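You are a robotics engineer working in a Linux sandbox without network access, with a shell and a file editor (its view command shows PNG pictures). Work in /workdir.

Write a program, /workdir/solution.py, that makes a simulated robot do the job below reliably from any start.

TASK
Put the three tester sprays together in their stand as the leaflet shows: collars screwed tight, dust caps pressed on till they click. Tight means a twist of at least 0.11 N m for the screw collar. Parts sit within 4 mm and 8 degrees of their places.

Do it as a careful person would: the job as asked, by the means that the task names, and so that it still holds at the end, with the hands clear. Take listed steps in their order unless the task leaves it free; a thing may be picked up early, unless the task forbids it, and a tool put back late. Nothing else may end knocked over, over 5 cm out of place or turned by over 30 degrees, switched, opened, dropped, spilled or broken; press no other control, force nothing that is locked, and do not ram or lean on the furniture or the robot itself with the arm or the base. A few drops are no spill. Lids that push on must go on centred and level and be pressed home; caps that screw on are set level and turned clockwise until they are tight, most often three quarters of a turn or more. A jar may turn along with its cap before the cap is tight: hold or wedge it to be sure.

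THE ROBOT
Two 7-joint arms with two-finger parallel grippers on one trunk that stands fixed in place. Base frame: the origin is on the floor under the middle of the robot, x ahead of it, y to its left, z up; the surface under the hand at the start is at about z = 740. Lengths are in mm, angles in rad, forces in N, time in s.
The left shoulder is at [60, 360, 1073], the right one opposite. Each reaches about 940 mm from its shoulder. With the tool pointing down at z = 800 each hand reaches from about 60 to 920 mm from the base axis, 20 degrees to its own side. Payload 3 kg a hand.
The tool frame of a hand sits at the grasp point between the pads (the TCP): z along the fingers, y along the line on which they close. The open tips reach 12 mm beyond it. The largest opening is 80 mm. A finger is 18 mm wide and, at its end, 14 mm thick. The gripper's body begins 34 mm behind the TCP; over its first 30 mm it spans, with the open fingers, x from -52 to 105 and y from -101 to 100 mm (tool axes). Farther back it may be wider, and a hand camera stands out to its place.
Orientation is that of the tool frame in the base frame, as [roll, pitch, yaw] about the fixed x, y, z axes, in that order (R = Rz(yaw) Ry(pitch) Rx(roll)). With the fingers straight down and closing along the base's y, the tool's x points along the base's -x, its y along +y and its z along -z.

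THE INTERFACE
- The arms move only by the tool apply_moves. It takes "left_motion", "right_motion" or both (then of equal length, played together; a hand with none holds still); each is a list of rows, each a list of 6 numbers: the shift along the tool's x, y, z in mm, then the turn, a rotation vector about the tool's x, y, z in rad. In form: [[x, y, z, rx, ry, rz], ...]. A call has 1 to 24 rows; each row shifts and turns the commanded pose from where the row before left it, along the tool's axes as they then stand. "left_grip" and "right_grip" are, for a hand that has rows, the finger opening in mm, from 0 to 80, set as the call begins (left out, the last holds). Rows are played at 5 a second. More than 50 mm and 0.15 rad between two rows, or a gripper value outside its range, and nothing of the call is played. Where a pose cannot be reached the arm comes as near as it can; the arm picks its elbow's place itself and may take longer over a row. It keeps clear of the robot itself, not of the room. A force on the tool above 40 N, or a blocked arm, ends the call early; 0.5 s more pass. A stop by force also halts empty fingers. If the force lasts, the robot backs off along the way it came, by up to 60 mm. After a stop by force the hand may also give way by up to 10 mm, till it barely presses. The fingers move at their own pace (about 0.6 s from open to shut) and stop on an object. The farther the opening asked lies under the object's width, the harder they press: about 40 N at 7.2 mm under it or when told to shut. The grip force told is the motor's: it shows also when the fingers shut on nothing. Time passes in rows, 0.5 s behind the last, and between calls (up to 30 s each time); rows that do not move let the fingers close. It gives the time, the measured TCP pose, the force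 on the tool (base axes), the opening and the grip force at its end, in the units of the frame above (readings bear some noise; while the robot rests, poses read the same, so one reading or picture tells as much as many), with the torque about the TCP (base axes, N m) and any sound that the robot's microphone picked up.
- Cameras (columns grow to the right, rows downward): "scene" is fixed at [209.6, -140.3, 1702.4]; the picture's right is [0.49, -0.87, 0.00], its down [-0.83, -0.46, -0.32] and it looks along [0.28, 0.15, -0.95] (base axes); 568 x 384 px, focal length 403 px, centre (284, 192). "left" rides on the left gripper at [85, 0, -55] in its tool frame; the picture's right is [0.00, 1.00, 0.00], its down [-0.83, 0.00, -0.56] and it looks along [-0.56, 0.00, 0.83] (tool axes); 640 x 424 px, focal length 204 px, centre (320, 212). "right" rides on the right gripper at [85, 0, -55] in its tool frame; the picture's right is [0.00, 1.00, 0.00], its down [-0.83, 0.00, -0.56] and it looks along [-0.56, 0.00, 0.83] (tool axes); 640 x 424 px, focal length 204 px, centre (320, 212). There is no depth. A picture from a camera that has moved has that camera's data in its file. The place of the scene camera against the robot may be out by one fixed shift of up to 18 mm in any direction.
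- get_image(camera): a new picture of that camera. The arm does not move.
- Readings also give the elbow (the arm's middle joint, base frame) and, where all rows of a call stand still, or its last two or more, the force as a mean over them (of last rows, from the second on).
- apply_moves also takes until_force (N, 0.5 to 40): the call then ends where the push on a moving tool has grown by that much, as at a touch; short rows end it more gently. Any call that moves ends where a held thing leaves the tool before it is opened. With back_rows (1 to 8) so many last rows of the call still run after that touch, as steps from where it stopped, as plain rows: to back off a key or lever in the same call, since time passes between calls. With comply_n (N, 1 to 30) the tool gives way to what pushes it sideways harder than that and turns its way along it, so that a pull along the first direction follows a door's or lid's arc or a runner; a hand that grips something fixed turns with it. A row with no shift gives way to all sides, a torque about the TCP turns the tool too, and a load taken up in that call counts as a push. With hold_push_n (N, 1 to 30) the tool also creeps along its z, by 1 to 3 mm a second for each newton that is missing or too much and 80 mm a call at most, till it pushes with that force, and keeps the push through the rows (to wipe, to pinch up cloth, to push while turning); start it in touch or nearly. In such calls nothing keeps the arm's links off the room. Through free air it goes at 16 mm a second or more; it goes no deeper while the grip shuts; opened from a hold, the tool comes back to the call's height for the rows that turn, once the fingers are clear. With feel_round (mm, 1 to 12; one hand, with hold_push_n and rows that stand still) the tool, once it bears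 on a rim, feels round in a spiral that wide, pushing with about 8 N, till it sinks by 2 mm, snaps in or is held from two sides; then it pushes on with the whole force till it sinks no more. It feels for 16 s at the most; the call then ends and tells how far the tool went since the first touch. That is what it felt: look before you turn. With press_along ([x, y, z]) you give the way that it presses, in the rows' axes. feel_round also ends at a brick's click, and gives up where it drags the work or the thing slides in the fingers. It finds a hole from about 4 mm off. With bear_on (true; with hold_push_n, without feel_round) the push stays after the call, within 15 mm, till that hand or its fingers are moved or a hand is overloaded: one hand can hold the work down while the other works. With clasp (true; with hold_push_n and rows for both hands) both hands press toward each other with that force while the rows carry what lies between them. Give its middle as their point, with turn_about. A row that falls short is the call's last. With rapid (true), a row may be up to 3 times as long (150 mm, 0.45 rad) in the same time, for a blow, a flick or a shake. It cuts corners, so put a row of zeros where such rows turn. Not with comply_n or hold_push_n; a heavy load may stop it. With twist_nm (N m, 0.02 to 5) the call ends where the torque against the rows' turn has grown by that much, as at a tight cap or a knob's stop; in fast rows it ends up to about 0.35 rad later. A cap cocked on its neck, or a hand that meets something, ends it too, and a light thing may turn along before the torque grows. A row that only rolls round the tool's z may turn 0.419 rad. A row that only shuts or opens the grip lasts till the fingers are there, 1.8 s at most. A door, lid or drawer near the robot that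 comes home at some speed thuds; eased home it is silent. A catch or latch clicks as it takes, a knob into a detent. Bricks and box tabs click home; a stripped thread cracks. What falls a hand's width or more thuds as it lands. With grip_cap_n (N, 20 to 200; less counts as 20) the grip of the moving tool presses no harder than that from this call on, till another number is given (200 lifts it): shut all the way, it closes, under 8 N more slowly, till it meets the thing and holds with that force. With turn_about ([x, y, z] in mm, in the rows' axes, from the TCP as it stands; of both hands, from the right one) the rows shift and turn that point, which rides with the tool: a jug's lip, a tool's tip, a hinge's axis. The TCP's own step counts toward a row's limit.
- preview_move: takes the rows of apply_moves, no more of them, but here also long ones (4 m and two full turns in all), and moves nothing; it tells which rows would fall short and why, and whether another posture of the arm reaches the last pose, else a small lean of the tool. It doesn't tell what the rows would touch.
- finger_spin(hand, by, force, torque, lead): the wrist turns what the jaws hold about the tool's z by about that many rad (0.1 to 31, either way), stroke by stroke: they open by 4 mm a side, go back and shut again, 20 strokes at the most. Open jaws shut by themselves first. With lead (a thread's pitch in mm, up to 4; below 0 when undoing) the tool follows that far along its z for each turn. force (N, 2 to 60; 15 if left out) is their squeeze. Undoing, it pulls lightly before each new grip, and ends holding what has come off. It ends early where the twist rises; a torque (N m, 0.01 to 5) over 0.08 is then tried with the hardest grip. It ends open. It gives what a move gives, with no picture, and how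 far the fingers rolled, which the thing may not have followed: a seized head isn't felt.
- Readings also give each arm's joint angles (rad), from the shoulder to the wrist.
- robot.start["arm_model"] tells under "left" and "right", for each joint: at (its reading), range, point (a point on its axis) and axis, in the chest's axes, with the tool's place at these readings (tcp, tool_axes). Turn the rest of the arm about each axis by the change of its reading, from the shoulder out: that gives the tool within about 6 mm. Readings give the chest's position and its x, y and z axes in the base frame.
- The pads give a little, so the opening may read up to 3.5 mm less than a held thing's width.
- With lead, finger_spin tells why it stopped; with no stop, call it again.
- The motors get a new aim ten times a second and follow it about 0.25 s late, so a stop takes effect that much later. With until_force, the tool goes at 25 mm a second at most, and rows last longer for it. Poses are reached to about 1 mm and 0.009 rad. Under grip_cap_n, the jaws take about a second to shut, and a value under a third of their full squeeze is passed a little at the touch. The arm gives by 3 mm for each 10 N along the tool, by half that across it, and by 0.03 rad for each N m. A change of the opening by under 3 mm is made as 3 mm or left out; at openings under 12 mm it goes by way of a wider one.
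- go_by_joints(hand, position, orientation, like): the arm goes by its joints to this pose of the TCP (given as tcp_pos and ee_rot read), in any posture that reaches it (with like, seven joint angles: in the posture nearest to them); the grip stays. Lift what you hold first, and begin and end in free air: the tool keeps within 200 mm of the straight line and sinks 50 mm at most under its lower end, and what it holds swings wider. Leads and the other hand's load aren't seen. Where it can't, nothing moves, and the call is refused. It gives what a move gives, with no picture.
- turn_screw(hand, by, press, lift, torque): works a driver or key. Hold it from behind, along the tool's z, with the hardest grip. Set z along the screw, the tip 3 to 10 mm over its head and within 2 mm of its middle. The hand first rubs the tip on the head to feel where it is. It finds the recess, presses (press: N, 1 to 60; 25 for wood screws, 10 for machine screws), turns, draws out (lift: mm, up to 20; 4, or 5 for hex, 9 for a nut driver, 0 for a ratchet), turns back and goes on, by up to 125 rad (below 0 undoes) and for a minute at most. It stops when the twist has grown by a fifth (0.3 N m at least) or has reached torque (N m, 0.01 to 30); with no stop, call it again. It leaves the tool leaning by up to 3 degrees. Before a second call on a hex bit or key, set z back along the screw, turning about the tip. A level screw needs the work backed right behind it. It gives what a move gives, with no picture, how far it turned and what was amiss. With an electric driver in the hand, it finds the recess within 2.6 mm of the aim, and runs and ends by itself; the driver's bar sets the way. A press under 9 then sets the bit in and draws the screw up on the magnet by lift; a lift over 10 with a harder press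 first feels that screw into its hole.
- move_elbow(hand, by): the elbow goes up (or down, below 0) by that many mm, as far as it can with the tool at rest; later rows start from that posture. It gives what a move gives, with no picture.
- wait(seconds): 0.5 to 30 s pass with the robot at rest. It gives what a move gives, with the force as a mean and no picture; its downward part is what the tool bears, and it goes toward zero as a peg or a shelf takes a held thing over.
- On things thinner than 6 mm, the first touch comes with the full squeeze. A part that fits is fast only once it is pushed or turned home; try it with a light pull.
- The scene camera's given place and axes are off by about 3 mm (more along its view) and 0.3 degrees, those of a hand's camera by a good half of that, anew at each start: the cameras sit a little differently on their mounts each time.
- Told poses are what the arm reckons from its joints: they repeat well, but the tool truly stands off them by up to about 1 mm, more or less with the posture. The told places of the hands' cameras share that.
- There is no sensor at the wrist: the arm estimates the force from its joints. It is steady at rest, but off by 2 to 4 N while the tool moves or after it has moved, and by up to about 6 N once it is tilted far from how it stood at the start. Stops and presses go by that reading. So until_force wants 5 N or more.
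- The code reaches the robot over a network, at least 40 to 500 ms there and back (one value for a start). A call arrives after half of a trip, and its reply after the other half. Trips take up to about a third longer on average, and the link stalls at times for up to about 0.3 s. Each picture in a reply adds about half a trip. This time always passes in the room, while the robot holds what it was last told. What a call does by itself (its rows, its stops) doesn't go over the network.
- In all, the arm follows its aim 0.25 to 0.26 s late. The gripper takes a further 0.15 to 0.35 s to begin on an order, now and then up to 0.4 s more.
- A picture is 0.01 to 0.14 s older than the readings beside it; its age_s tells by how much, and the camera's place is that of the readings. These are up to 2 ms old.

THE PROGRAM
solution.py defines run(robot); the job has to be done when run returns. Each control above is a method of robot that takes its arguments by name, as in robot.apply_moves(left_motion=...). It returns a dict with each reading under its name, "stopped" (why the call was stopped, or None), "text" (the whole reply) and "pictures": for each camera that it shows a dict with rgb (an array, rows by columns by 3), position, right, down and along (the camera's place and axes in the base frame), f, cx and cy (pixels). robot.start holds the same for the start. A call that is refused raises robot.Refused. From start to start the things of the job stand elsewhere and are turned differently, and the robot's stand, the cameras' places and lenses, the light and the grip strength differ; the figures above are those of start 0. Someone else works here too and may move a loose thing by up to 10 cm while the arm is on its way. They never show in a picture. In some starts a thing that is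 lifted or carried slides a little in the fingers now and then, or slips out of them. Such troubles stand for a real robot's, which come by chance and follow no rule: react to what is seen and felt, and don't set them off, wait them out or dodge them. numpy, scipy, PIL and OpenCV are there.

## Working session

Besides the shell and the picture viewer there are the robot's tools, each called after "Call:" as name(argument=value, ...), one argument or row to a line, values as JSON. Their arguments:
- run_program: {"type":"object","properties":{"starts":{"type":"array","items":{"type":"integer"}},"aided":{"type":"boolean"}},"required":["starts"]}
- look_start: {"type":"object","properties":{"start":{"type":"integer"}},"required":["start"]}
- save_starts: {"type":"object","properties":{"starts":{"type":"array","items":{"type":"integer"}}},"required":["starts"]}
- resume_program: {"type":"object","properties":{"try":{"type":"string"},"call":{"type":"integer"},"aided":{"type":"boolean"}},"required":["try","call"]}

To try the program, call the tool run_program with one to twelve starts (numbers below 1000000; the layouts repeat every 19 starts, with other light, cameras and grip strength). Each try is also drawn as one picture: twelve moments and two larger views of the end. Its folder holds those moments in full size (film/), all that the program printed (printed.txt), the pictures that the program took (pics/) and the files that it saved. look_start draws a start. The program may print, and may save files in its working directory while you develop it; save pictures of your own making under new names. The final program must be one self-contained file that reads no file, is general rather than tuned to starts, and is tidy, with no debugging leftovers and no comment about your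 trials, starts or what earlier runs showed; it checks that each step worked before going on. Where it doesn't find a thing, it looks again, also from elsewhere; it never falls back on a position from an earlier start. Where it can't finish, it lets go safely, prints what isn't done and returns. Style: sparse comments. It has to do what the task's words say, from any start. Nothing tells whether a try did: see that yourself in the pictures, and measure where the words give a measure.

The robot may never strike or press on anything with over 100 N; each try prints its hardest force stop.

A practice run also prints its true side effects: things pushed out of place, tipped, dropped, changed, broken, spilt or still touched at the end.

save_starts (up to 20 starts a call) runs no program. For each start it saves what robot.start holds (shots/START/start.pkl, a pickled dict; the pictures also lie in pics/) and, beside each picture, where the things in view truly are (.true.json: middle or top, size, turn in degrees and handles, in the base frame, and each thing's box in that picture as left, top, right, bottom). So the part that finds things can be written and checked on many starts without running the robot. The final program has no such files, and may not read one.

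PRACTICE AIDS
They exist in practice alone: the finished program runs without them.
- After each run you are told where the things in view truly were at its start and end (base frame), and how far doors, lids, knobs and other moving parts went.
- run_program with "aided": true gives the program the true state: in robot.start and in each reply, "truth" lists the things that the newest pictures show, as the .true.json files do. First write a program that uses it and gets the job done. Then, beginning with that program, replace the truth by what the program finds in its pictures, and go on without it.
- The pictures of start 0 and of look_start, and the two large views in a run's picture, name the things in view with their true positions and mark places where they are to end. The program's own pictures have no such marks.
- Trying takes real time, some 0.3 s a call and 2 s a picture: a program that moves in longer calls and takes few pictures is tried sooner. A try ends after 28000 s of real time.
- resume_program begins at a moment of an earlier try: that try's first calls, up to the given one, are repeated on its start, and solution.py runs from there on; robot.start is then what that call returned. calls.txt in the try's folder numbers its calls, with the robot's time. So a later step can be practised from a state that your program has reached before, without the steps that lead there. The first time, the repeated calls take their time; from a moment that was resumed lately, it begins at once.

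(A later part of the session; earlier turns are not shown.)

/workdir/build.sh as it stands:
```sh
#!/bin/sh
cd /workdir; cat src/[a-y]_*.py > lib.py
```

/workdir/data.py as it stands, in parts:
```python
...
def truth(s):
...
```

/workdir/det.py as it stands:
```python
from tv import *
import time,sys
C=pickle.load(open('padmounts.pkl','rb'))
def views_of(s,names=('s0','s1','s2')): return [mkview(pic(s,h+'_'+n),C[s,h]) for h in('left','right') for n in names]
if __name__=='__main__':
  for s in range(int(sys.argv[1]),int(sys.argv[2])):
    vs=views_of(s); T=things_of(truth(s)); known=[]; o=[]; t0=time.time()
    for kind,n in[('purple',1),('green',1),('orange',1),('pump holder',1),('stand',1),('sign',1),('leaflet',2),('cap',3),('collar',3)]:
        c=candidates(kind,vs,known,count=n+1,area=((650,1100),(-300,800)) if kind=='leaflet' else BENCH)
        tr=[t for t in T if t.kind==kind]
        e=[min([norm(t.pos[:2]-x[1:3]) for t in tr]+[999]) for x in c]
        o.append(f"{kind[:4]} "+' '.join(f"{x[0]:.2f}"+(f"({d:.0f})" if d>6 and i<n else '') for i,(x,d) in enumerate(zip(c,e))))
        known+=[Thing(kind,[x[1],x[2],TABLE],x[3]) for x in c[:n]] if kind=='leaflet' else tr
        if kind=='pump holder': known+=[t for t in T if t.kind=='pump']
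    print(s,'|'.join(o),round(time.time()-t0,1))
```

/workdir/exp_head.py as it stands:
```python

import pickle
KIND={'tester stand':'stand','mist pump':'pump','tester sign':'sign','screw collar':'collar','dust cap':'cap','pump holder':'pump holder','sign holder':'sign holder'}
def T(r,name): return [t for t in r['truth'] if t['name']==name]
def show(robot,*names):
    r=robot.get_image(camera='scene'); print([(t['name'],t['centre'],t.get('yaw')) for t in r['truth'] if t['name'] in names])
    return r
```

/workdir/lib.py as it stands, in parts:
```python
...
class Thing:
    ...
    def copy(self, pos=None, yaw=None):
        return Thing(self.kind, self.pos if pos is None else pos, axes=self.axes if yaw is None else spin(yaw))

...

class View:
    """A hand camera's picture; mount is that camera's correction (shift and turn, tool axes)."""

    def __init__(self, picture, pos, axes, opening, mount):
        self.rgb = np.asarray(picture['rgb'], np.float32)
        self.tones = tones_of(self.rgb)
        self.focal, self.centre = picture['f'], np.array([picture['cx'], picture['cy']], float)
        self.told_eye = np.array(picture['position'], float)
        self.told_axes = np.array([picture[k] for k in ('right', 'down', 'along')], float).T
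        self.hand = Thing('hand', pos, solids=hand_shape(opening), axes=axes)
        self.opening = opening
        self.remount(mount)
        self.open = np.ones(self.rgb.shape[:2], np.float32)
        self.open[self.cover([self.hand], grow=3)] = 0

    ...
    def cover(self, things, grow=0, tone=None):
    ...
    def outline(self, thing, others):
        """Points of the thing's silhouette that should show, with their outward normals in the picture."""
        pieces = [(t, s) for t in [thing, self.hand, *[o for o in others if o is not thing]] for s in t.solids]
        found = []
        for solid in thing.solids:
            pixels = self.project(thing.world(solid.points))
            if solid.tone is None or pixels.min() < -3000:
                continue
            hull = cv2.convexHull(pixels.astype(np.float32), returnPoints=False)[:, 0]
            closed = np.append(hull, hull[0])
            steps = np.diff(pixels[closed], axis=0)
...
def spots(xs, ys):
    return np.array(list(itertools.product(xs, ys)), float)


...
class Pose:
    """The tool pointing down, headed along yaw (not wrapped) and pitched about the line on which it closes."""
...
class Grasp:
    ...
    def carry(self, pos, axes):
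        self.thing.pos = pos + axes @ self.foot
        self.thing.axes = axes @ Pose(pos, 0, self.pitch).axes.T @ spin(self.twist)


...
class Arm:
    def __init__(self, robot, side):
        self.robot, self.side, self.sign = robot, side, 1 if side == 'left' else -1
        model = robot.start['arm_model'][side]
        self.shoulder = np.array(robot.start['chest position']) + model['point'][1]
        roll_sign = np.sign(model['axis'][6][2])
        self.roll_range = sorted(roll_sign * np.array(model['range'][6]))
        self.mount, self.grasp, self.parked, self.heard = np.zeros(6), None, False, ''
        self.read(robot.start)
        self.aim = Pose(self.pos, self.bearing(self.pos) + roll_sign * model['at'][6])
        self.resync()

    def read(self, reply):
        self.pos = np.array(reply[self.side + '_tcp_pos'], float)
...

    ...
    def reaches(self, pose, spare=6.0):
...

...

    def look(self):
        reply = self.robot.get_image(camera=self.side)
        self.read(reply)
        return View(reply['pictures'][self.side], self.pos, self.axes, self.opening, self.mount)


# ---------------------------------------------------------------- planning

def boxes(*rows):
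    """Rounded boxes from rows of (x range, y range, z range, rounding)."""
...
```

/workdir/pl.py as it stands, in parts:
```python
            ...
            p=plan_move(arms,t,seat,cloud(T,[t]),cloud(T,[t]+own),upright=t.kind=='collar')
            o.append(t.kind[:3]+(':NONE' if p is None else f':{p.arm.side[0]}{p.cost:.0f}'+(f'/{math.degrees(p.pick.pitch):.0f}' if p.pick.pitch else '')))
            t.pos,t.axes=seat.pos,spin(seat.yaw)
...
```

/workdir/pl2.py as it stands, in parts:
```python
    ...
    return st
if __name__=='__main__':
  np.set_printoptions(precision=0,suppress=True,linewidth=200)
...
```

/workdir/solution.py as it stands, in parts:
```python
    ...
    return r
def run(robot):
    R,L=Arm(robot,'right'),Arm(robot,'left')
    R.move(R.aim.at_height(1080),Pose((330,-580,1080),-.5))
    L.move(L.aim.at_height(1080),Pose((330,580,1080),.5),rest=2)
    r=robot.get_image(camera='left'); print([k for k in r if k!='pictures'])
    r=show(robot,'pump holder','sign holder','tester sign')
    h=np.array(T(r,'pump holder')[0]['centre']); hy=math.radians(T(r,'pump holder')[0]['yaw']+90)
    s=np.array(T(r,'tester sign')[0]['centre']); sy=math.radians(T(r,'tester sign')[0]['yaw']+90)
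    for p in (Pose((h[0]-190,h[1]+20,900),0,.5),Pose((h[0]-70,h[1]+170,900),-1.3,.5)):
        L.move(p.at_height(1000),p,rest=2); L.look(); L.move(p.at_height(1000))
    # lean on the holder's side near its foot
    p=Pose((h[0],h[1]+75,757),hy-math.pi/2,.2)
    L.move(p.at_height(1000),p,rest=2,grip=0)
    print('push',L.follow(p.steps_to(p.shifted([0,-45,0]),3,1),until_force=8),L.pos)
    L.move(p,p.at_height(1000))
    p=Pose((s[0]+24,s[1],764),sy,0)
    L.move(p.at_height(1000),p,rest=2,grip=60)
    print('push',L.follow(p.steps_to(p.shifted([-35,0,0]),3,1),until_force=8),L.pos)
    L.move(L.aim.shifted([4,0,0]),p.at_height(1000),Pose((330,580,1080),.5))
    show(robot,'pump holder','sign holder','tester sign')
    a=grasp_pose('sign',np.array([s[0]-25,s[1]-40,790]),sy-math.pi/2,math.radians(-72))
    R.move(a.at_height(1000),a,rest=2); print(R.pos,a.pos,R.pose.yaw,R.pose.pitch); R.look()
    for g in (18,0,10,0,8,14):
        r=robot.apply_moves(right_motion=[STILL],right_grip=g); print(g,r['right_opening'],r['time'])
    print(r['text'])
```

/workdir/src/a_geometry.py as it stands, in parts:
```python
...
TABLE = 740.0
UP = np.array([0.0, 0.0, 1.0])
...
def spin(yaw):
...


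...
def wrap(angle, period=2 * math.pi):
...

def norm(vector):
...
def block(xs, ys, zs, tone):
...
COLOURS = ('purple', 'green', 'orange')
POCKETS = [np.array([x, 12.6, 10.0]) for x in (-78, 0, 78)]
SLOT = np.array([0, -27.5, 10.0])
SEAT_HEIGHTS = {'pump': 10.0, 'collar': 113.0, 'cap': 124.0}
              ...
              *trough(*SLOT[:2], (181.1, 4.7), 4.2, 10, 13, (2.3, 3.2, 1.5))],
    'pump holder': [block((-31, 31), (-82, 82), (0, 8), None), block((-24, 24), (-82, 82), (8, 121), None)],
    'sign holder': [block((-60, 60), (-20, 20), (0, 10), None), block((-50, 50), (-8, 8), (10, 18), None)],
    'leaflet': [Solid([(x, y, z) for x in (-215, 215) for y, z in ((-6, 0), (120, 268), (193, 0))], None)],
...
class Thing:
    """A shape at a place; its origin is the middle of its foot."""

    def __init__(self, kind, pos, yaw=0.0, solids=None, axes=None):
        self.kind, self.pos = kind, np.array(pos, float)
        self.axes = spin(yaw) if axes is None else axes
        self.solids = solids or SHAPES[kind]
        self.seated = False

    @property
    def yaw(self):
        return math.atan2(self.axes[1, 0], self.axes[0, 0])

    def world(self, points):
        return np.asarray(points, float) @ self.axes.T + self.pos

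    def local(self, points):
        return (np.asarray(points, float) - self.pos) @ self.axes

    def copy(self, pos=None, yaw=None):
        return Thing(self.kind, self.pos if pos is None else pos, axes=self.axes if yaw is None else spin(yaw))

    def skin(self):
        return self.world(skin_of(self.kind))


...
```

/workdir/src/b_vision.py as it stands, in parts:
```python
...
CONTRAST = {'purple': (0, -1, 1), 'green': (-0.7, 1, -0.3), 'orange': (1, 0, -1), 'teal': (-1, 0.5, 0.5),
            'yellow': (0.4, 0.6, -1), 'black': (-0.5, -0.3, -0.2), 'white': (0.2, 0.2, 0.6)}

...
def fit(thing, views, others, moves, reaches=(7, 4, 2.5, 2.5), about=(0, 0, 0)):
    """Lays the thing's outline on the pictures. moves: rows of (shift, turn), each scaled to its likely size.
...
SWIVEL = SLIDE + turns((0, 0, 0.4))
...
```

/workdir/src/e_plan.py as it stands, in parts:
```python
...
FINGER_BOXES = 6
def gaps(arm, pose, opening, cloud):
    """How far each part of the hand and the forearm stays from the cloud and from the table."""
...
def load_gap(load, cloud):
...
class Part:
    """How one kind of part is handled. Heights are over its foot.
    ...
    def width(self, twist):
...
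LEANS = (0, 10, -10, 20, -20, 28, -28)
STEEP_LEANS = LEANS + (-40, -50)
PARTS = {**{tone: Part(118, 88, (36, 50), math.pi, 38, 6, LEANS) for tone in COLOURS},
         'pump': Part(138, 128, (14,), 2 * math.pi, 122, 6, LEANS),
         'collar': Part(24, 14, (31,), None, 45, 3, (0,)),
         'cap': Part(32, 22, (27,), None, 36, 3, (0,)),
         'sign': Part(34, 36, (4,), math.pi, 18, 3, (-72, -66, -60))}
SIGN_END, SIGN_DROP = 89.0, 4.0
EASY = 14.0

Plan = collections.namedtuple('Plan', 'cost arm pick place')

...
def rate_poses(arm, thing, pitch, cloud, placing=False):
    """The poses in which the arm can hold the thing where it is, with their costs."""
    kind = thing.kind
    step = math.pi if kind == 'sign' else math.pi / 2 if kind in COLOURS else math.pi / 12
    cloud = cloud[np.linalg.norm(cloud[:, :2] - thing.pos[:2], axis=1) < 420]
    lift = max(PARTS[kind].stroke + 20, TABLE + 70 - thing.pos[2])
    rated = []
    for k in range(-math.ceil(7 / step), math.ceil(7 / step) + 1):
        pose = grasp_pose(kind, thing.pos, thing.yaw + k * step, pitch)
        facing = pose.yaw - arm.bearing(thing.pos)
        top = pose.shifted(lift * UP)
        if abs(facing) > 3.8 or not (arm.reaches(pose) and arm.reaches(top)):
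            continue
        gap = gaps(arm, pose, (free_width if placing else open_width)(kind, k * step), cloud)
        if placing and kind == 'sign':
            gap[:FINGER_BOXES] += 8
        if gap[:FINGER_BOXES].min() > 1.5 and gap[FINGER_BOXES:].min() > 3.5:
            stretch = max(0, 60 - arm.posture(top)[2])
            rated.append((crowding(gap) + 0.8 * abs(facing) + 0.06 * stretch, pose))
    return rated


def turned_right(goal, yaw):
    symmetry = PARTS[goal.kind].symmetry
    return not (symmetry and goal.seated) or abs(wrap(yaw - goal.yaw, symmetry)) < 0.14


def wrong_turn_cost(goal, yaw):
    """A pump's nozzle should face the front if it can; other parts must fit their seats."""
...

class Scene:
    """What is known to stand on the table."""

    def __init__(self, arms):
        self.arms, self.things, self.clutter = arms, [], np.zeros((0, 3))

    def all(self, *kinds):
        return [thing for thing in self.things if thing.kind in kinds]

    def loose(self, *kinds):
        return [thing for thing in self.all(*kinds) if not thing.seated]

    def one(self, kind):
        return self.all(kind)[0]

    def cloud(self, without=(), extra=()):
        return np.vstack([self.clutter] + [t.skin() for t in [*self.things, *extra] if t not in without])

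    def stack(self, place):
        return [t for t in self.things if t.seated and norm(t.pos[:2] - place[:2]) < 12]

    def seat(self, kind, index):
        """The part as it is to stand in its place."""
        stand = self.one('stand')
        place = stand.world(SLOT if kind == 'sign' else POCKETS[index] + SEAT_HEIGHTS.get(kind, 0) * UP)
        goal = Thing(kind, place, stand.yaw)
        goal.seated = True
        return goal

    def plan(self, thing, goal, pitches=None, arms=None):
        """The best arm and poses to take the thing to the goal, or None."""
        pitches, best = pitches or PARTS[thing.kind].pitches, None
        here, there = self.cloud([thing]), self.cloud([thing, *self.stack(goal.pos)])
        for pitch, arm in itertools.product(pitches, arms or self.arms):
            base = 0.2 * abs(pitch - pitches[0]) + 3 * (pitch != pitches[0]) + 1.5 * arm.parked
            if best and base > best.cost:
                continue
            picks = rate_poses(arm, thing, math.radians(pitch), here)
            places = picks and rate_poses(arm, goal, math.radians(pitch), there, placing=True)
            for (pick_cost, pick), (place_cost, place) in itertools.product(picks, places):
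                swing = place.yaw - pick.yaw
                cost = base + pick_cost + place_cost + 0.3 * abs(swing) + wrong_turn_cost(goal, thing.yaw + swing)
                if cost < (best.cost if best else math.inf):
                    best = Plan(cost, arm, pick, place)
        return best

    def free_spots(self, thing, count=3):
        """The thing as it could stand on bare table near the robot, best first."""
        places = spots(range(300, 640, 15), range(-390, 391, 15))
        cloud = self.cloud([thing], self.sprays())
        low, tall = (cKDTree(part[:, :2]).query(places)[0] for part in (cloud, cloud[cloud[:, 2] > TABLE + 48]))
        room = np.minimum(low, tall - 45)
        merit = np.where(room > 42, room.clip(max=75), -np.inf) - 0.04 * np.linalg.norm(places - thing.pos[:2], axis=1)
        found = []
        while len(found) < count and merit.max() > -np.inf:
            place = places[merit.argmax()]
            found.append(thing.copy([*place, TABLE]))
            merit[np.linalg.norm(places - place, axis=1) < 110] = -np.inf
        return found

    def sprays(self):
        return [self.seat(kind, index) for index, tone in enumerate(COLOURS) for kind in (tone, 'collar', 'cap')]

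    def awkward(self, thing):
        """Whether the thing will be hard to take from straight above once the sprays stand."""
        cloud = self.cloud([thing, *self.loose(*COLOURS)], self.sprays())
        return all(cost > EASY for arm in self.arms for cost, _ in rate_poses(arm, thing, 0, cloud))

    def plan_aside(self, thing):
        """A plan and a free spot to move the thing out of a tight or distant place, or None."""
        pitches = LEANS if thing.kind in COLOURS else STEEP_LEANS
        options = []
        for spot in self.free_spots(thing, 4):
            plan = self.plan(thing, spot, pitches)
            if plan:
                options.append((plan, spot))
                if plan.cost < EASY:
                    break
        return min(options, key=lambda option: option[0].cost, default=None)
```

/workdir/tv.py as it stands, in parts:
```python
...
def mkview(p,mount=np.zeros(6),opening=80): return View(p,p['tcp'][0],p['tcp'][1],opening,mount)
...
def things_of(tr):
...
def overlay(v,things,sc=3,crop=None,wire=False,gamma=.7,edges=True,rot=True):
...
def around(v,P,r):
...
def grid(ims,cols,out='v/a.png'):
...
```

```bash
cd /workdir; python3 - <<'E'
p='/workdir/src/d_arm.py'; s=open(p).read()
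s=s.replace('''        self.read(robot.start)
''','''        self.read(robot.start)
        eye, axes = camera_frame(robot.start['pictures'][side])
        self.tool_from_camera = (self.pos - eye) @ axes, axes.T @ self.axes
''')
s=s[:s.index('    def look(self):')]+'''    def look(self):
        picture = self.robot.get_image(camera=self.side)['pictures'][self.side]
        (eye, axes), (shift, swing) = camera_frame(picture), self.tool_from_camera
        self.pos, self.axes = eye + axes @ shift, axes @ swing
        if self.grasp:
            self.grasp.carry(self.pos, self.axes)
        load = self.grasp and self.grasp.thing.copy()
        return View(picture, self.pos, self.axes, self.opening, self.mount, load)
'''
open(p,'w').write(s)
p='/workdir/src/b_vision.py'; s=open(p).read()
s=s.replace('''class View:
    """A hand camera's picture; mount is that camera's correction (shift and turn, tool axes)."""

    def __init__(self, picture, pos, axes, opening, mount):''','''def camera_frame(picture):
    return np.array(picture['position'], float), np.array([picture[k] for k in ('right', 'down', 'along')], float).T


class View:
    """A hand camera's picture; mount is that camera's correction (shift and turn, tool axes)."""

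    def __init__(self, picture, pos, axes, opening, mount, load=None):''')
s=s.replace('''        self.told_eye = np.array(picture['position'], float)
        self.told_axes = np.array([picture[k] for k in ('right', 'down', 'along')], float).T
''','''        self.told_eye, self.told_axes = camera_frame(picture)
''')
s=s.replace('''        self.opening = opening
''','''        self.opening, self.load = opening, load
        self.carried = [self.hand, load] if load else [self.hand]
''')
s=s.replace("self.cover([self.hand], grow=3)","self.cover(self.carried, grow=3)")
s=s.replace("for t in [thing, self.hand, *[o for o in others if o is not thing]] for s","for t in dict.fromkeys([thing, *self.carried, *others]) for s")
open(p,'w').write(s)
s=open('/workdir/solution.py').read(); s=s[s.index('def run(robot):'):]
s=s.replace("h=np.array(T(r,'pump holder')[0]['centre']); hy=math.radians(T(r,'pump holder')[0]['yaw']+90)","h=np.array([672,292.]); hy=math.radians(2)")
open('/workdir/exp.py','w').write(s)
E
./build.sh; cat lib.py exp_head.py exp.py > solution.py
```

```text
(no output)
```

Call:
run_program(
  starts=[7],
  aided=true,
)

```text
start 7: the program crashed; ended at 51 s after 18 calls; force stops 1, the hardest at 40 N; side effects: ts bottle0 is still touched; picture: runs/016_start7/film.png
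truly, at the start (base frame, mm): tester stand middle [669.0, 115.0, 758.0], turned -88.0 degrees; purple spray bottle middle [553.0, -92.0, 799.0], turned -74.0 degrees; mist pump middle [624.0, 290.0, 823.0], turned -88.0 degrees; green spray bottle middle [855.0, -108.0, 799.0], turned 44.0 degrees; mist pump middle [672.0, 292.0, 823.0], turned -88.0 degrees; orange spray bottle middle [697.0, -68.0, 799.0], turned 40.0 degrees; mist pump middle [720.0, 294.0, 823.0], turned -88.0 degrees; tester sign middle [555.0, 111.0, 767.0], turned -95.0 degrees; screw collar middle [560.0, 284.0, 752.0], turned 87.0 degrees; dust cap middle [508.0, 292.0, 756.0], turned 179.0 degrees; screw collar middle [448.0, 74.0, 752.0], turned 3.0 degrees; dust cap middle [470.0, -18.0, 756.0], turned 6.0 degrees; screw collar middle [787.0, 153.0, 752.0], turned 176.0 degrees; dust cap middle [454.0, -121.0, 756.0], turned -127.0 degrees; pump holder middle [672.0, 292.0, 801.0], turned -88.0 degrees; laundry bar carton middle [509.0, 415.0, 749.0], turned -90.0 degrees
truly, at the end (base frame, mm): tester stand middle [669.0, 115.0, 758.0], turned -88.0 degrees; purple spray bottle middle [557.0, -90.0, 799.0], turned -77.0 degrees; mist pump middle [625.0, 280.0, 823.0], turned -88.0 degrees; green spray bottle middle [855.0, -108.0, 799.0], turned 44.0 degrees; mist pump middle [674.0, 281.0, 823.0], turned -79.0 degrees; orange spray bottle middle [697.0, -68.0, 799.0], turned 40.0 degrees; mist pump middle [720.0, 283.0, 823.0], turned -87.0 degrees; tester sign middle [527.0, 112.0, 767.0], turned -95.0 degrees; screw collar middle [560.0, 284.0, 752.0], turned 87.0 degrees; dust cap middle [508.0, 292.0, 756.0], turned 179.0 degrees; screw collar middle [448.0, 74.0, 752.0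], turned 3.0 degrees; dust cap middle [470.0, -18.0, 756.0], turned 6.0 degrees; screw collar middle [787.0, 153.0, 752.0], turned 176.0 degrees; dust cap middle [454.0, -121.0, 756.0], turned -127.0 degrees; sign holder middle [526.0, 112.0, 749.0], turned -5.0 degrees; pump holder middle [673.0, 282.0, 801.0], turned -88.0 degrees
truly, parts that move: green mailer right front ear turns from 90 (shut) to 0 (open) degrees: -0 at the start, -0 to -0 on the way, -0 at the end; green mailer front wall turns from 90 (shut) to 0 (open) degrees: 0 at the start, 0 to 0 on the way, 0 at the end; green mailer right inner wall turns from 90 (shut) to 0 (open) degrees: 0 at the start, 0 to 0 on the way, 0 at the end
['stopped', 'text', 'taken', 'truth']
[('tester sign', [555.0, 111.0, 767.0], -95.0)]
push None [672.1 322.6 757. ]
push None [544.6 111.2 764.5]
[('tester sign', [527.0, 112.0, 767.0], -95.0)]
Traceback (most recent call last):
  File "solution.py", line 864, in run
    R.move(a.at_height(1000),a,rest=2); print(R.pos,a.pos,R.pose.yaw,R.pose.pitch); R.look()
    ~~~~~~^^^^^^^^^^^^^^^^^^^^^^^^^^^^
  File "solution.py", line 591, in move
    raise Trouble(f'the {self.side} arm was stopped: {stopped}')
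<run_path>.Trouble: the right arm was stopped: stopped in row 22 (right hand): the force on the tool passed its limit at 40 N (the readings are from after the stop); the commanded pose is now the measured one
```

```bash
cd /workdir; ls runs/016_start7/pics/*.png; python3 - <<'E'
import cv2,glob,numpy as np
fs=sorted(glob.glob('runs/016_start7/pics/*_left.png'))[2:4]
ims=[cv2.resize(cv2.imread(f)[::-1,::-1][60:424,140:500],None,fx=2.4,fy=2.4,interpolation=cv2.INTER_CUBIC) for f in fs]
cv2.imwrite('v/a.png',np.hstack(ims))
E
```

```text
runs/016_start7/pics/000_left.png
runs/016_start7/pics/000_right.png
runs/016_start7/pics/000_scene.png
runs/016_start7/pics/004_left.png
runs/016_start7/pics/005_scene.png
runs/016_start7/pics/007_left.png
runs/016_start7/pics/011_left.png
runs/016_start7/pics/023_scene.png
```

View /workdir/v/a.png

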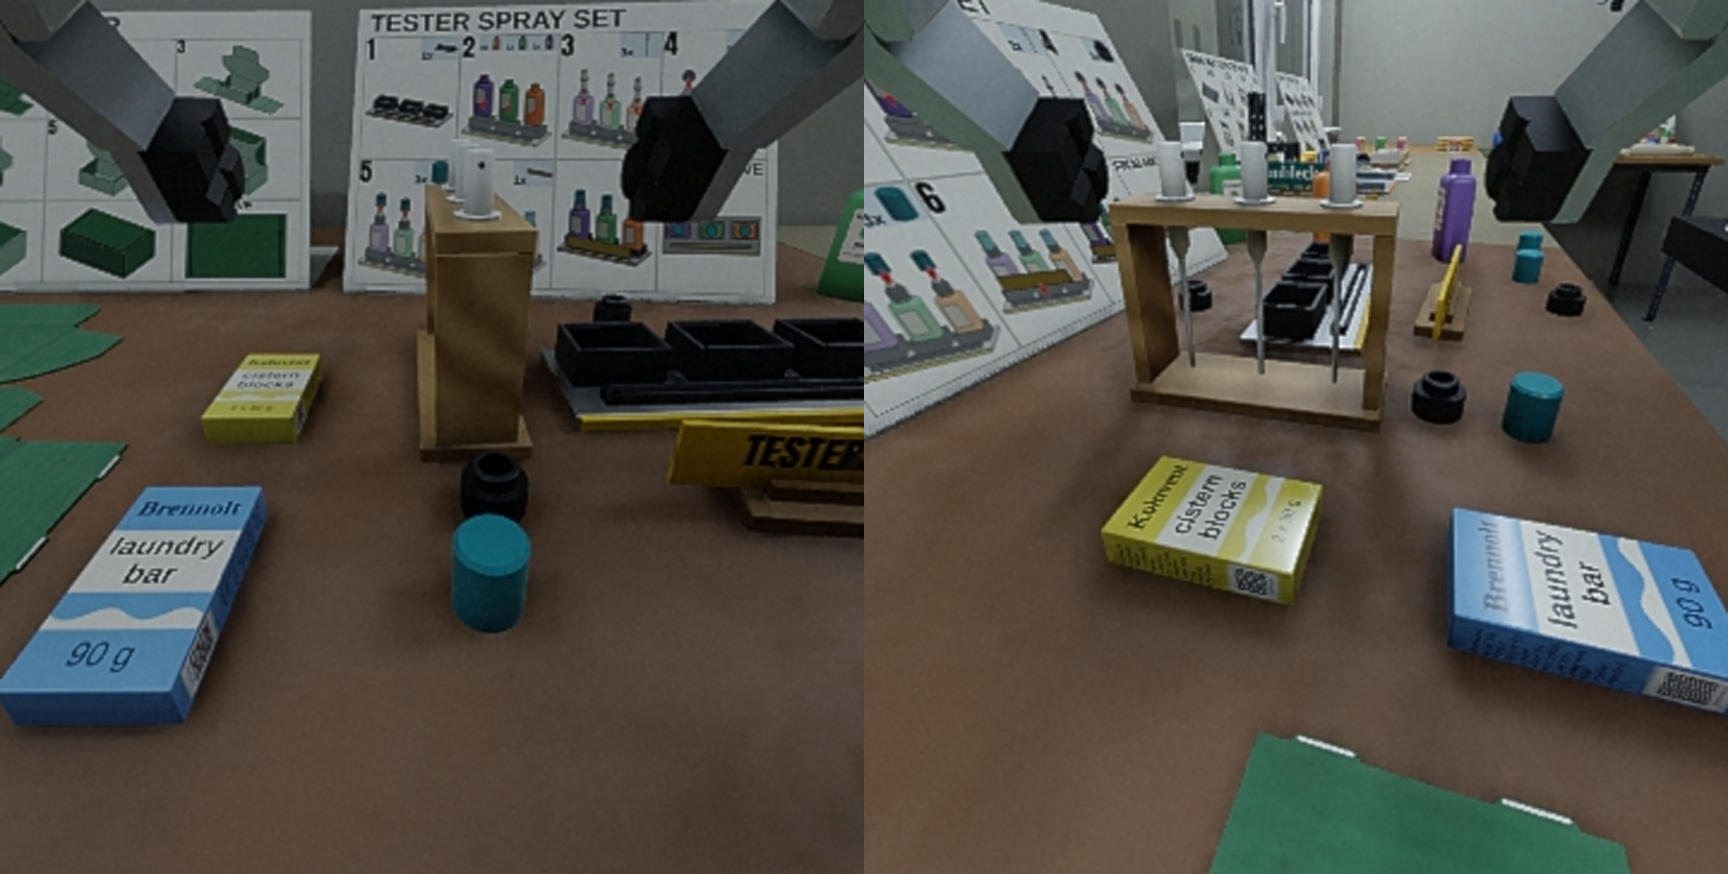

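```bash
cd /workdir; export OMP_NUM_THREADS=1; python3 - <<'E'
p='/workdir/src/a_geometry.py'; s=open(p).read()
s=s.replace("""    'pump holder': [block((-31, 31), (-82, 82), (0, 8), None), block((-24, 24), (-82, 82), (8, 121), None)],
""","""    'pump holder': [block((-30, 30), (-80, 80), (0, 8), 'wood'), block((-22, 22), (-80, 80), (112, 122), 'wood'),
                    block((-22, 22), (-80, -72), (8, 112), 'wood'), block((-22, 22), (72, 80), (8, 112), 'wood')],
""")
open(p,'w').write(s)
p='/workdir/src/b_vision.py'; s=open(p).read()
s=s.replace("""'white': (0.2, 0.2, 0.6)}""","""'white': (0.2, 0.2, 0.6),
            'wood': (0.2, 0.7, -1)}""")
open(p,'w').write(s)
E
./build.sh; cat > t1.py <<'E'
from det import *
ims=[]
for s,ns in((7,('left_s0','left_s1','left_c1','right_s1')),(12,('left_s0','left_s1','left_s2','right_s2'))):
    T=things_of(truth(s)); h=[t for t in T if t.kind=='pump holder'][0]
    for n in ns:
        v=mkview(pic(s,n),C[s,n.split('_')[0]]); ims.append(overlay(v,[h]+[t for t in T if t.kind=='pump'],2.5,around(v,h.pos+[0,0,70],(90,80))))
grid(ims,4)
for s in range(19):
    T=things_of(truth(s)); h=[t for t in T if t.kind=='pump holder'][0]; vs=views_of(s)
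    t=h.copy(h.pos+[4,-3,0],h.yaw+.05); r=fit(t,vs,[x for x in T if x is not h],SWIVEL)
    print(s,r[0],round(r[1],2),h.local(t.pos).round(1),round(math.degrees(t.yaw-h.yaw),1))
E
python3 t1.py
```

```text
0 706 0.62 [-0.5 -0.9  0. ] 0.1
1 881 0.66 [ 1.7 -0.   0. ] 0.4
2 782 0.66 [1.1 0.6 0. ] -0.0
3 725 0.6 [ 0. -0.  0.] 0.0
4 699 0.53 [-0.2 -1.1  0. ] 0.6
5 690 0.57 [-0.1 -1.1  0. ] 0.3
6 478 0.55 [-0.5  0.1  0. ] 0.6
7 597 0.56 [-1.5 -0.1  0. ] 1.6
8 694 0.58 [-0.6 -0.6  0. ] 0.1
9 804 0.63 [0.6 1.2 0. ] 0.5
10 808 0.59 [-0.3  0.8  0. ] 0.8
11 590 0.53 [0. 1. 0.] 0.7
12 866 0.61 [-2.1  1.2  0. ] -0.2
13 875 0.62 [0.8 0.2 0. ] 0.5
14 823 0.66 [-0.3  0.6  0. ] -0.2
15 789 0.59 [-0.6 -0.7  0. ] 0.3
16 687 0.68 [-0.   0.3  0. ] 1.6
17 845 0.64 [-0.3 -1.   0. ] 0.5
18 792 0.61 [ 0.6 -2.   0. ] -0.1
```

View /workdir/v/a.png

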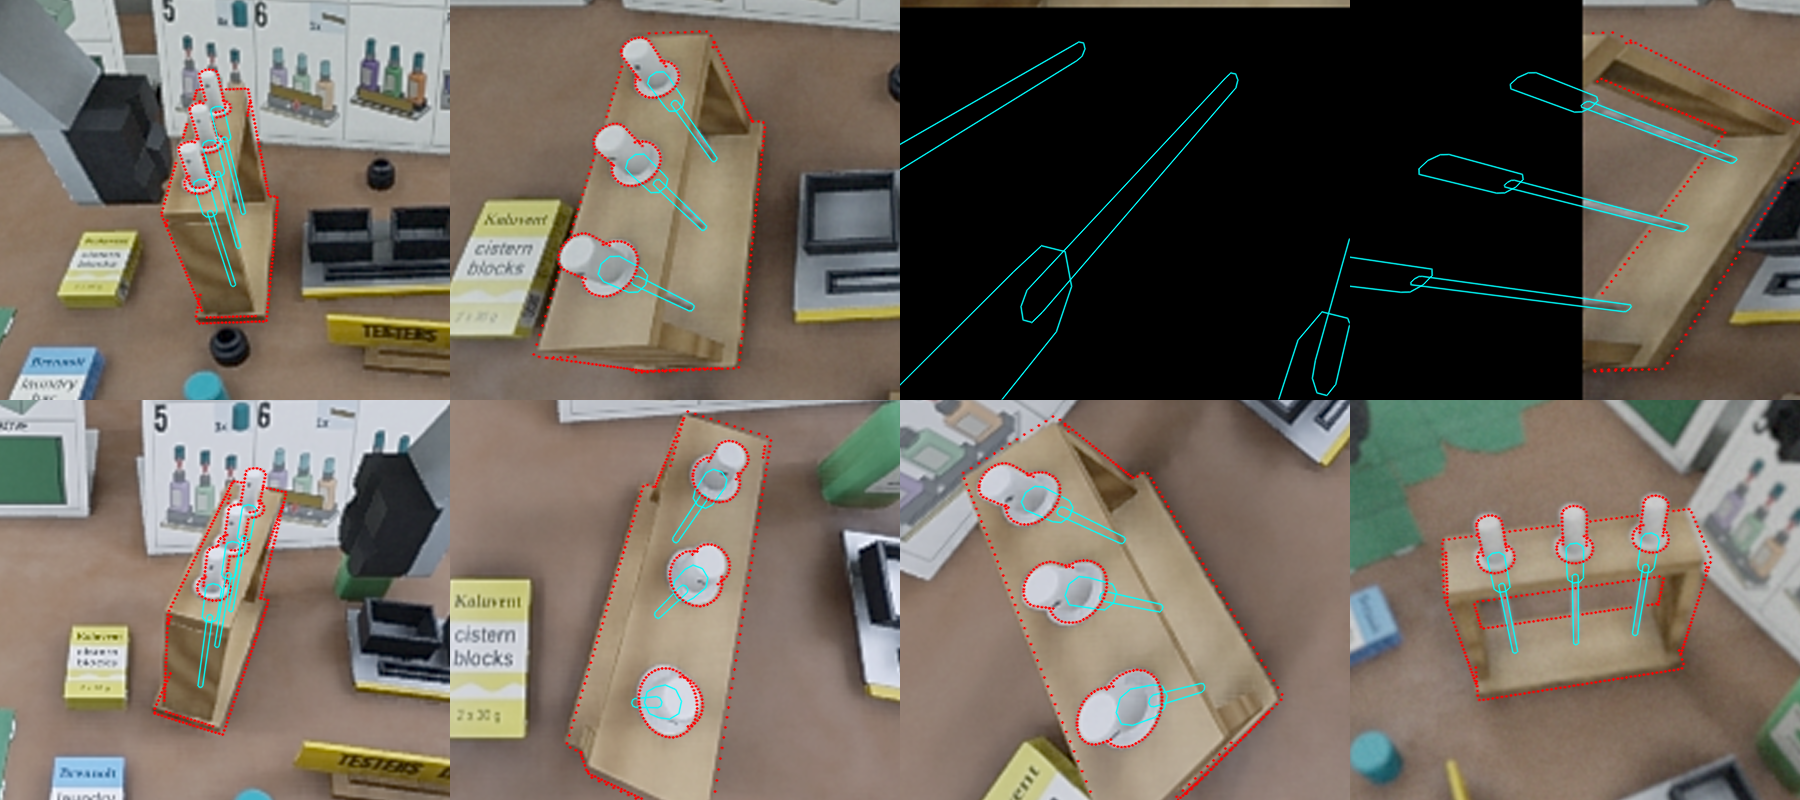

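```bash
cd /workdir; export OMP_NUM_THREADS=1; python3 - <<'E'
p='/workdir/src/a_geometry.py'; s=open(p).read()
s=s.replace("block((-22, 22), (-80, 80), (112, 122)","block((-20, 20), (-78, 78), (112, 122)").replace("block((-22, 22), (-80, -72)","block((-20, 20), (-78, -68)").replace("block((-22, 22), (72, 80)","block((-20, 20), (68, 78)")
s=s.replace('''        self.seated = False
''','''        self.base, self.fast = None, False
''')
s=s.replace('''    def world(self, points):''','''    @property
    def seated(self):
        return self.base is not None and self.base.kind == 'stand'

    def world(self, points):''')
s=s.replace('''"""A shape at a place; its origin is the middle of its foot."""''','''"""A shape at a place; its origin is the middle of its foot. base: what it rides on; fast: screwed or pressed home."""''')
open(p,'w').write(s)

p='/workdir/src/e_plan.py'; s=open(p).read()
s=s.replace("""         'sign': Part(34, 36, (4,), math.pi, 18, 3, (-72, -66, -60))}""","""         'sign': Part(34, 37, (4, 180), math.pi, 18, 3, (-72, -66, -60)),
         'pump holder': Part(138, 114, (156, 40), math.pi, 20, 4, (0, 10, -10))}""")
s=s.replace("""    step = math.pi if kind == 'sign' else math.pi / 2 if kind in COLOURS else math.pi / 12
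""","""    step = math.pi / 2 if PARTS[kind].symmetry == math.pi else math.pi / 18
""")
s=s.replace("""        if abs(facing) > 3.8 or not (arm.reaches(pose) and arm.reaches(top)):""","""        if abs(facing) > 3.8 or PARTS[kind].width(k * step) > 60 or not (arm.reaches(pose) and arm.reaches(top)):""")
s=s[:s.index('class Scene:')]+'''class Scene:
    """What is known to stand on the table."""

    def __init__(self, arms):
        self.arms, self.things, self.clutter = arms, [], np.zeros((0, 3))

    def all(self, *kinds):
        return [thing for thing in self.things if thing.kind in kinds]

    def loose(self, *kinds):
        return [thing for thing in self.all(*kinds) if not thing.seated]

    def one(self, kind):
        return self.all(kind)[0]

    def riders(self, thing):
        return [other for other in self.things if other.base is thing]

    def relocate(self, thing, to):
        for rider in self.riders(thing):
            rider.pos, rider.axes = to.world(thing.local(rider.pos)), to.axes @ thing.axes.T @ rider.axes
        thing.pos, thing.axes = to.pos, to.axes

    def cloud(self, without=(), extra=()):
        return np.vstack([self.clutter] + [t.skin() for t in [*self.things, *extra] if t not in without])

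    def stack(self, place):
        return [t for t in self.things if t.seated and norm(t.pos[:2] - place[:2]) < 12]

    def seat(self, kind, index):
        """The part as it is to stand in its place."""
        stand = self.one('stand')
        place = stand.world(SLOT if kind == 'sign' else POCKETS[index] + SEAT_HEIGHTS.get(kind, 0) * UP)
        goal = Thing(kind, place, stand.yaw)
        goal.base = stand
        return goal

    def sprays(self):
        return [self.seat(kind, index) for index, tone in enumerate(COLOURS) for kind in (tone, 'collar', 'cap')]

    def plan(self, thing, goal, pitches=None, without=()):
        """The best arm and poses to take the thing to the goal, or None."""
        pitches, best = pitches or PARTS[thing.kind].pitches, None
        without = [thing, *self.riders(thing), *without]
        here, there = self.cloud(without), self.cloud(without + self.stack(goal.pos))
        for pitch, arm in itertools.product(pitches, self.arms):
            base = 0.2 * abs(pitch - pitches[0]) + 3 * (pitch != pitches[0]) + 1.5 * arm.parked
            if best and base > best.cost:
                continue
            picks = rate_poses(arm, thing, math.radians(pitch), here)
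            places = picks and rate_poses(arm, goal, math.radians(pitch), there, placing=True)
            for (pick_cost, pick), (place_cost, place) in itertools.product(picks, places):
                swing = place.yaw - pick.yaw
                cost = base + pick_cost + place_cost + 0.3 * abs(swing) + wrong_turn_cost(goal, thing.yaw + swing)
                if cost < (best.cost if best else math.inf):
                    best = Plan(cost, arm, thing, goal, pick, place)
        return best

    def awkward(self, thing):
        """Whether the thing will be hard to take from straight above once the sprays stand."""
        cloud = self.cloud([thing, *self.loose(*COLOURS)], self.sprays())
        return all(cost > EASY for arm in self.arms for cost, _ in rate_poses(arm, thing, 0, cloud))

    def free_spots(self, thing, count):
        """The thing as it could stand on bare table near the robot, best first."""
        places = spots(range(300, 640, 15), range(-390, 391, 15))
        cloud = self.cloud([thing], self.sprays())
        low, tall = (cKDTree(part[:, :2]).query(places)[0] for part in (cloud, cloud[cloud[:, 2] > TABLE + 48]))
        room = np.minimum(low, tall - 45)
        merit = np.where(room > 42, room.clip(max=70), -np.inf) - 0.05 * np.linalg.norm(places - [520, 0], axis=1)
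        found = []
        while len(found) < count and merit.max() > -np.inf:
            place = places[merit.argmax()]
            found.append(thing.copy([*place, TABLE]))
            merit[np.linalg.norm(places - place, axis=1) < 100] = -np.inf
        return found

    def plan_aside(self, thing, without=()):
        """A plan that takes the thing from a tight or distant place to one from which it reaches its seat."""
        bottle = thing.kind in COLOURS
        seat = self.seat(thing.kind, COLOURS.index(thing.kind) if bottle else 1)
        for spot in self.free_spots(thing, 6):
            onward = self.plan(spot, seat, without=[thing])
            if onward and onward.cost < EASY:
                plan = self.plan(thing, spot, LEANS if bottle else STEEP_LEANS, without)
                if plan or abs(spot.pos[1]) < 150:
                    return plan
        return None

    def plan_room(self, thing):
        """A plan that sets the pump holder down where it no longer keeps the hand from the thing, or None."""
        holder = self.one('pump holder')
        along = [holder, *self.riders(holder)]
        freed = norm(thing.pos - holder.pos) < 220 and self.plan_aside(thing, along)
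        if not freed or freed.cost > 2 * EASY:
            return None
        others = self.cloud(along, [freed.goal])
        others = others[np.linalg.norm(others[:, :2] - holder.pos[:2], axis=1) < 420]
        for shift in sorted(spots(range(-240, 121, 20), range(-60, 201, 20)), key=norm):
            spot = holder.copy(holder.pos + [*shift, 0])
            if load_gap(spot, others) < 12 or norm(spot.pos - freed.goal.pos) < 190:
                continue
            filled = np.vstack([spot.skin(), spot.skin() + 30 * UP])
            if gaps(freed.arm, freed.pick, 55, filled).min() > 14:
                plan = self.plan(holder, spot)
                if plan and plan.cost < 2 * EASY:
                    return plan
        return None

    def plan_push(self, home):
        """An arm and two poses that push the sign's holder just far enough from the sprays to take the sign."""
        sign, holder, stand = self.one('sign'), self.one('sign holder'), self.one('stand')
        cloud = self.cloud([sign, holder])
        ahead = sign.yaw + math.pi / 2 + math.pi * (sign.local(stand.pos)[1] < 0)
        options = itertools.product(range(0, 45, 4), np.radians(range(-24, 25, 6)))
        for shift, swing in sorted(options, key=lambda option: option[0] + 80 * abs(option[1])):
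            moved = sign.copy(sign.pos - spin(ahead) @ [shift, 0, 0], sign.yaw + swing)
            under = holder.copy(holder.pos + moved.pos - sign.pos, holder.yaw + swing)
            if norm(under.pos - home.pos) > 40 or abs(wrap(under.yaw - home.yaw, math.pi)) > 0.43 or \\
                    shift < 45 * abs(swing) or load_gap(under, cloud) < 4:
                continue
            if not any(cost < 6 for arm in self.arms for cost, _ in rate_poses(arm, moved, math.radians(-72), cloud)):
                continue
            for pitch, arm in itertools.product(np.radians((0, 10, 20, 28)), self.arms):
                yaw = wrap(ahead)
                tip = Pose((0, 0, 0), yaw, pitch).axes @ [9.5, 0, 12]
                start = Pose(holder.pos + spin(yaw) @ [14, 0, 0] + 13 * UP - tip, yaw, pitch)
                end = Pose(under.pos + spin(yaw + swing) @ ([8, 0, 13] - tip @ spin(yaw)), yaw + swing, pitch)
                if all(arm.reaches(pose) and gaps(arm, pose, 60, cloud)[FINGER_BOXES:].min() > 6 for pose in (start, end)):
                    return arm, start, end
        return None
'''
s=s.replace("'cost arm pick place'","'cost arm thing goal pick place'")
s=s.replace("""    return not (symmetry and goal.seated) or abs(wrap(yaw - goal.yaw, symmetry)) < 0.14""","""    matters = goal.seated and symmetry or goal.kind == 'pump holder'
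    return not matters or abs(wrap(yaw - goal.yaw, symmetry if goal.seated else 2 * math.pi)) < 0.1""")
open(p,'w').write(s)
E
./build.sh; python3 t1.py | awk '{printf "%s; ",$0}'; echo
cat > pl3.py <<'E'
from pl2 import *
def sim(s,T=None):
    arms,T0=world(s); sc=Scene(arms); sc.things=T or T0; o=[]; t0=time.time()
    for t in sc.all('pump'): t.base=sc.one('pump holder')
    sc.things=[t for t in sc.things if t.kind!='sign holder']; sg=sc.one('sign'); sc.things.append(Thing('sign holder',sg.pos-10*UP,sg.yaw))
    def tag(t,p): return t.kind[:3]+(':NONE' if p is None else f':{p.arm.side[0]}{p.cost:.0f}'+(f'/{math.degrees(p.pick.pitch):.0f}' if p.pick.pitch else ''))
    def put(t,g,p):
        sc.relocate(t,t.copy(g.pos,t.yaw+p.place.yaw-p.pick.yaw if p else g.yaw)); t.base=g.base
    def aside(t):
        p=sc.plan_aside(t); h=sc.one('pump holder'); home=None
        if not p or p.cost>1.5*EASY:
            r=sc.plan_room(t)
            if r:
                home=h.copy(); o.append(f'<{tag(t,p)} H{r.cost:.0f} {(r.goal.pos-h.pos)[:2].round()}>'); put(h,r.goal,r); p=sc.plan_aside(t)
        o.append('['+tag(t,p)+']')
        if p: put(t,p.goal,p)
        if home: r=sc.plan(h,home); o.append(f'<{tag(h,r)}>'); put(h,home,r)
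        return p
    def direct(t,i):
        g=sc.seat(t.kind,i); p=sc.plan(t,g)
        if (p is None or p.cost>1.5*EASY):
            if t.kind=='sign':
                r=sc.plan_push(sc.one('sign holder').copy())
                if r:
                    a,st,en=r; d=en.pos-st.pos; o.append(f'push {a.side[0]} {norm(d)-6:.0f} {math.degrees(en.yaw-st.yaw):.0f}/{math.degrees(st.pitch):.0f}')
                    t.pos=t.pos+d*(1-6/norm(d)); t.axes=spin(t.yaw+en.yaw-st.yaw); h=sc.one('sign holder'); h.pos=t.pos-10*UP; h.axes=t.axes; p=sc.plan(t,g)
                else: o.append('nopush')
            elif t.kind!='pump' and aside(t): p=sc.plan(t,g)
        o.append(tag(t,p)); put(t,g,p)
    while sc.loose(*COLOURS):
        for t in sc.loose('collar','cap'):
            if sc.awkward(t): aside(t)
        t=max(sc.loose(*COLOURS),key=lambda t:t.pos[0]); direct(t,COLOURS.index(t.kind))
    for k in('pump','collar','cap'):
        for i in range(3): direct(sc.loose(k)[0],i)
    direct(sc.one('sign'),0)
    print(s,' '.join(o),round(time.time()-t0),flush=True)
if __name__=='__main__':
    for s in sys.argv[1:]: sim(int(s))
E
python3 pl3.py 2 5 7 9 10 11 > o1 & python3 pl3.py 12 13 14 15 16 17 18 > o2; wait; cat o1 o2
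```

```text
0 666 0.6 [-0.6  1.   0. ] -0.7; 1 819 0.65 [1.5 0.6 0. ] -1.3; 2 693 0.61 [1.7 0.2 0. ] -0.7; 3 630 0.52 [ 0.4 -1.2  0. ] -1.0; 4 613 0.49 [0.2 0.2 0. ] -0.3; 5 679 0.58 [0.9 0.4 0. ] -0.3; 6 542 0.63 [-1.1  1.6  0. ] -0.5; 7 680 0.66 [-1.1  0.3  0. ] -0.4; 8 601 0.53 [-0.7 -0.2  0. ] -0.1; 9 744 0.62 [0.2 0.1 0. ] -0.0; 10 843 0.64 [-0.1 -0.9  0. ] -0.4; 11 517 0.49 [0.  0.9 0. ] -0.6; 12 855 0.61 [-2.2 -0.4  0. ] -0.4; 13 817 0.59 [1.7 0.4 0. ] 0.7; 14 727 0.62 [-1.1  0.7  0. ] -0.1; 15 787 0.61 [-0.2  1.1  0. ] -0.3; 16 695 0.7 [0.2 0.7 0. ] -0.2; 17 797 0.63 [-0.3 -0.8  0. ] -0.7; 18 815 0.64 [ 1.  -0.2  0. ] -1.1; 
2 [cap:r0] gre:l5 pur:r2 ora:r2 pum:l4 pum:l6 pum:l13/10 col:l0 col:l0 col:l6 cap:r0 cap:r0 cap:r0 sig:r13/-72 5
5 gre:l2 ora:l2 pur:r1 pum:l5 pum:l5 pum:l5 col:l2 col:l0 col:l0 cap:l3 cap:r1 cap:l0 sig:r21/-66 5
7 <col:l21/28 H0 [40.  0.]> [col:l1] <pum:l0> [col:l1] gre:r10/20 ora:r1 pur:l3 pum:l4 pum:l5 pum:l5 col:l0 col:l0 col:l0 cap:l0 cap:l0 cap:r0 sig:r14/-72 6
9 <col:NONE H0 [  0. 140.]> [col:l4] <pum:l0> gre:r9/20 ora:r3 pur:l3 pum:l4 pum:l6 pum:l13/10 col:l0 col:l0 col:l4 cap:l0 cap:r1 cap:r0 sig:r13/-72 7
10 pur:r3 gre:r2 ora:r1 pum:l4 pum:l5 pum:l5 col:l0 col:l0 col:r0 cap:r0 cap:r0 cap:l0 push r 8 -6/0 sig:r13/-72 4
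11 gre:r14/20 pur:r5 ora:l4 pum:l15/10 pum:l10 pum:l12 col:l3 col:l2 col:l1 cap:l3 cap:l2 cap:l1 push r 8 -6/10 sig:r16/-72 5
12 pur:r1 [gre:r6] gre:l2 ora:r2 pum:l4 pum:r5 pum:r7 col:r0 col:r0 col:r1 cap:l0 cap:r0 cap:r0 sig:r13/-72 6
13 ora:r1 pur:r1 gre:l1 pum:r4 pum:l5 pum:r8 col:r4 col:r0 col:r1 cap:r0 cap:l0 cap:r0 sig:r16/-72 5
14 [col:l3] [col:r16/20] gre:r1 pur:r3 ora:r3 pum:l4 pum:l5 pum:l12/10 col:l0 col:l0 col:l3 cap:r0 cap:r0 cap:r0 sig:r13/-72 9
15 pur:r1 gre:r2 ora:l2 pum:l4 pum:l5 pum:l5 col:r0 col:l0 col:l0 cap:r0 cap:r0 cap:r0 push r 20 -6/0 sig:r16/-72 4
16 [col:l9/10] [col:l1] gre:r4 ora:l2 pur:l2 pum:l4 pum:l5 pum:l5 col:l9 col:l1 col:l0 [cap:r2] cap:l0 cap:l0 cap:l0 push r 4 0/0 sig:NONE 5
17 <cap:NONE H0 [-20. 100.]> [cap:l6/10] <pum:l0> [col:l16/-28] gre:r3 pur:l19/-20 ora:r2 pum:l4 pum:l6 pum:l13/10 col:l0 col:l2 col:r0 cap:l0 cap:l2 cap:r0 sig:r13/-72 6
18 gre:r1 pur:r2 ora:l1 pum:l5 pum:l5 pum:l5 col:l1 col:r0 col:l0 cap:l0 cap:l0 cap:l0 push r 8 0/0 sig:r15/-72 5
```

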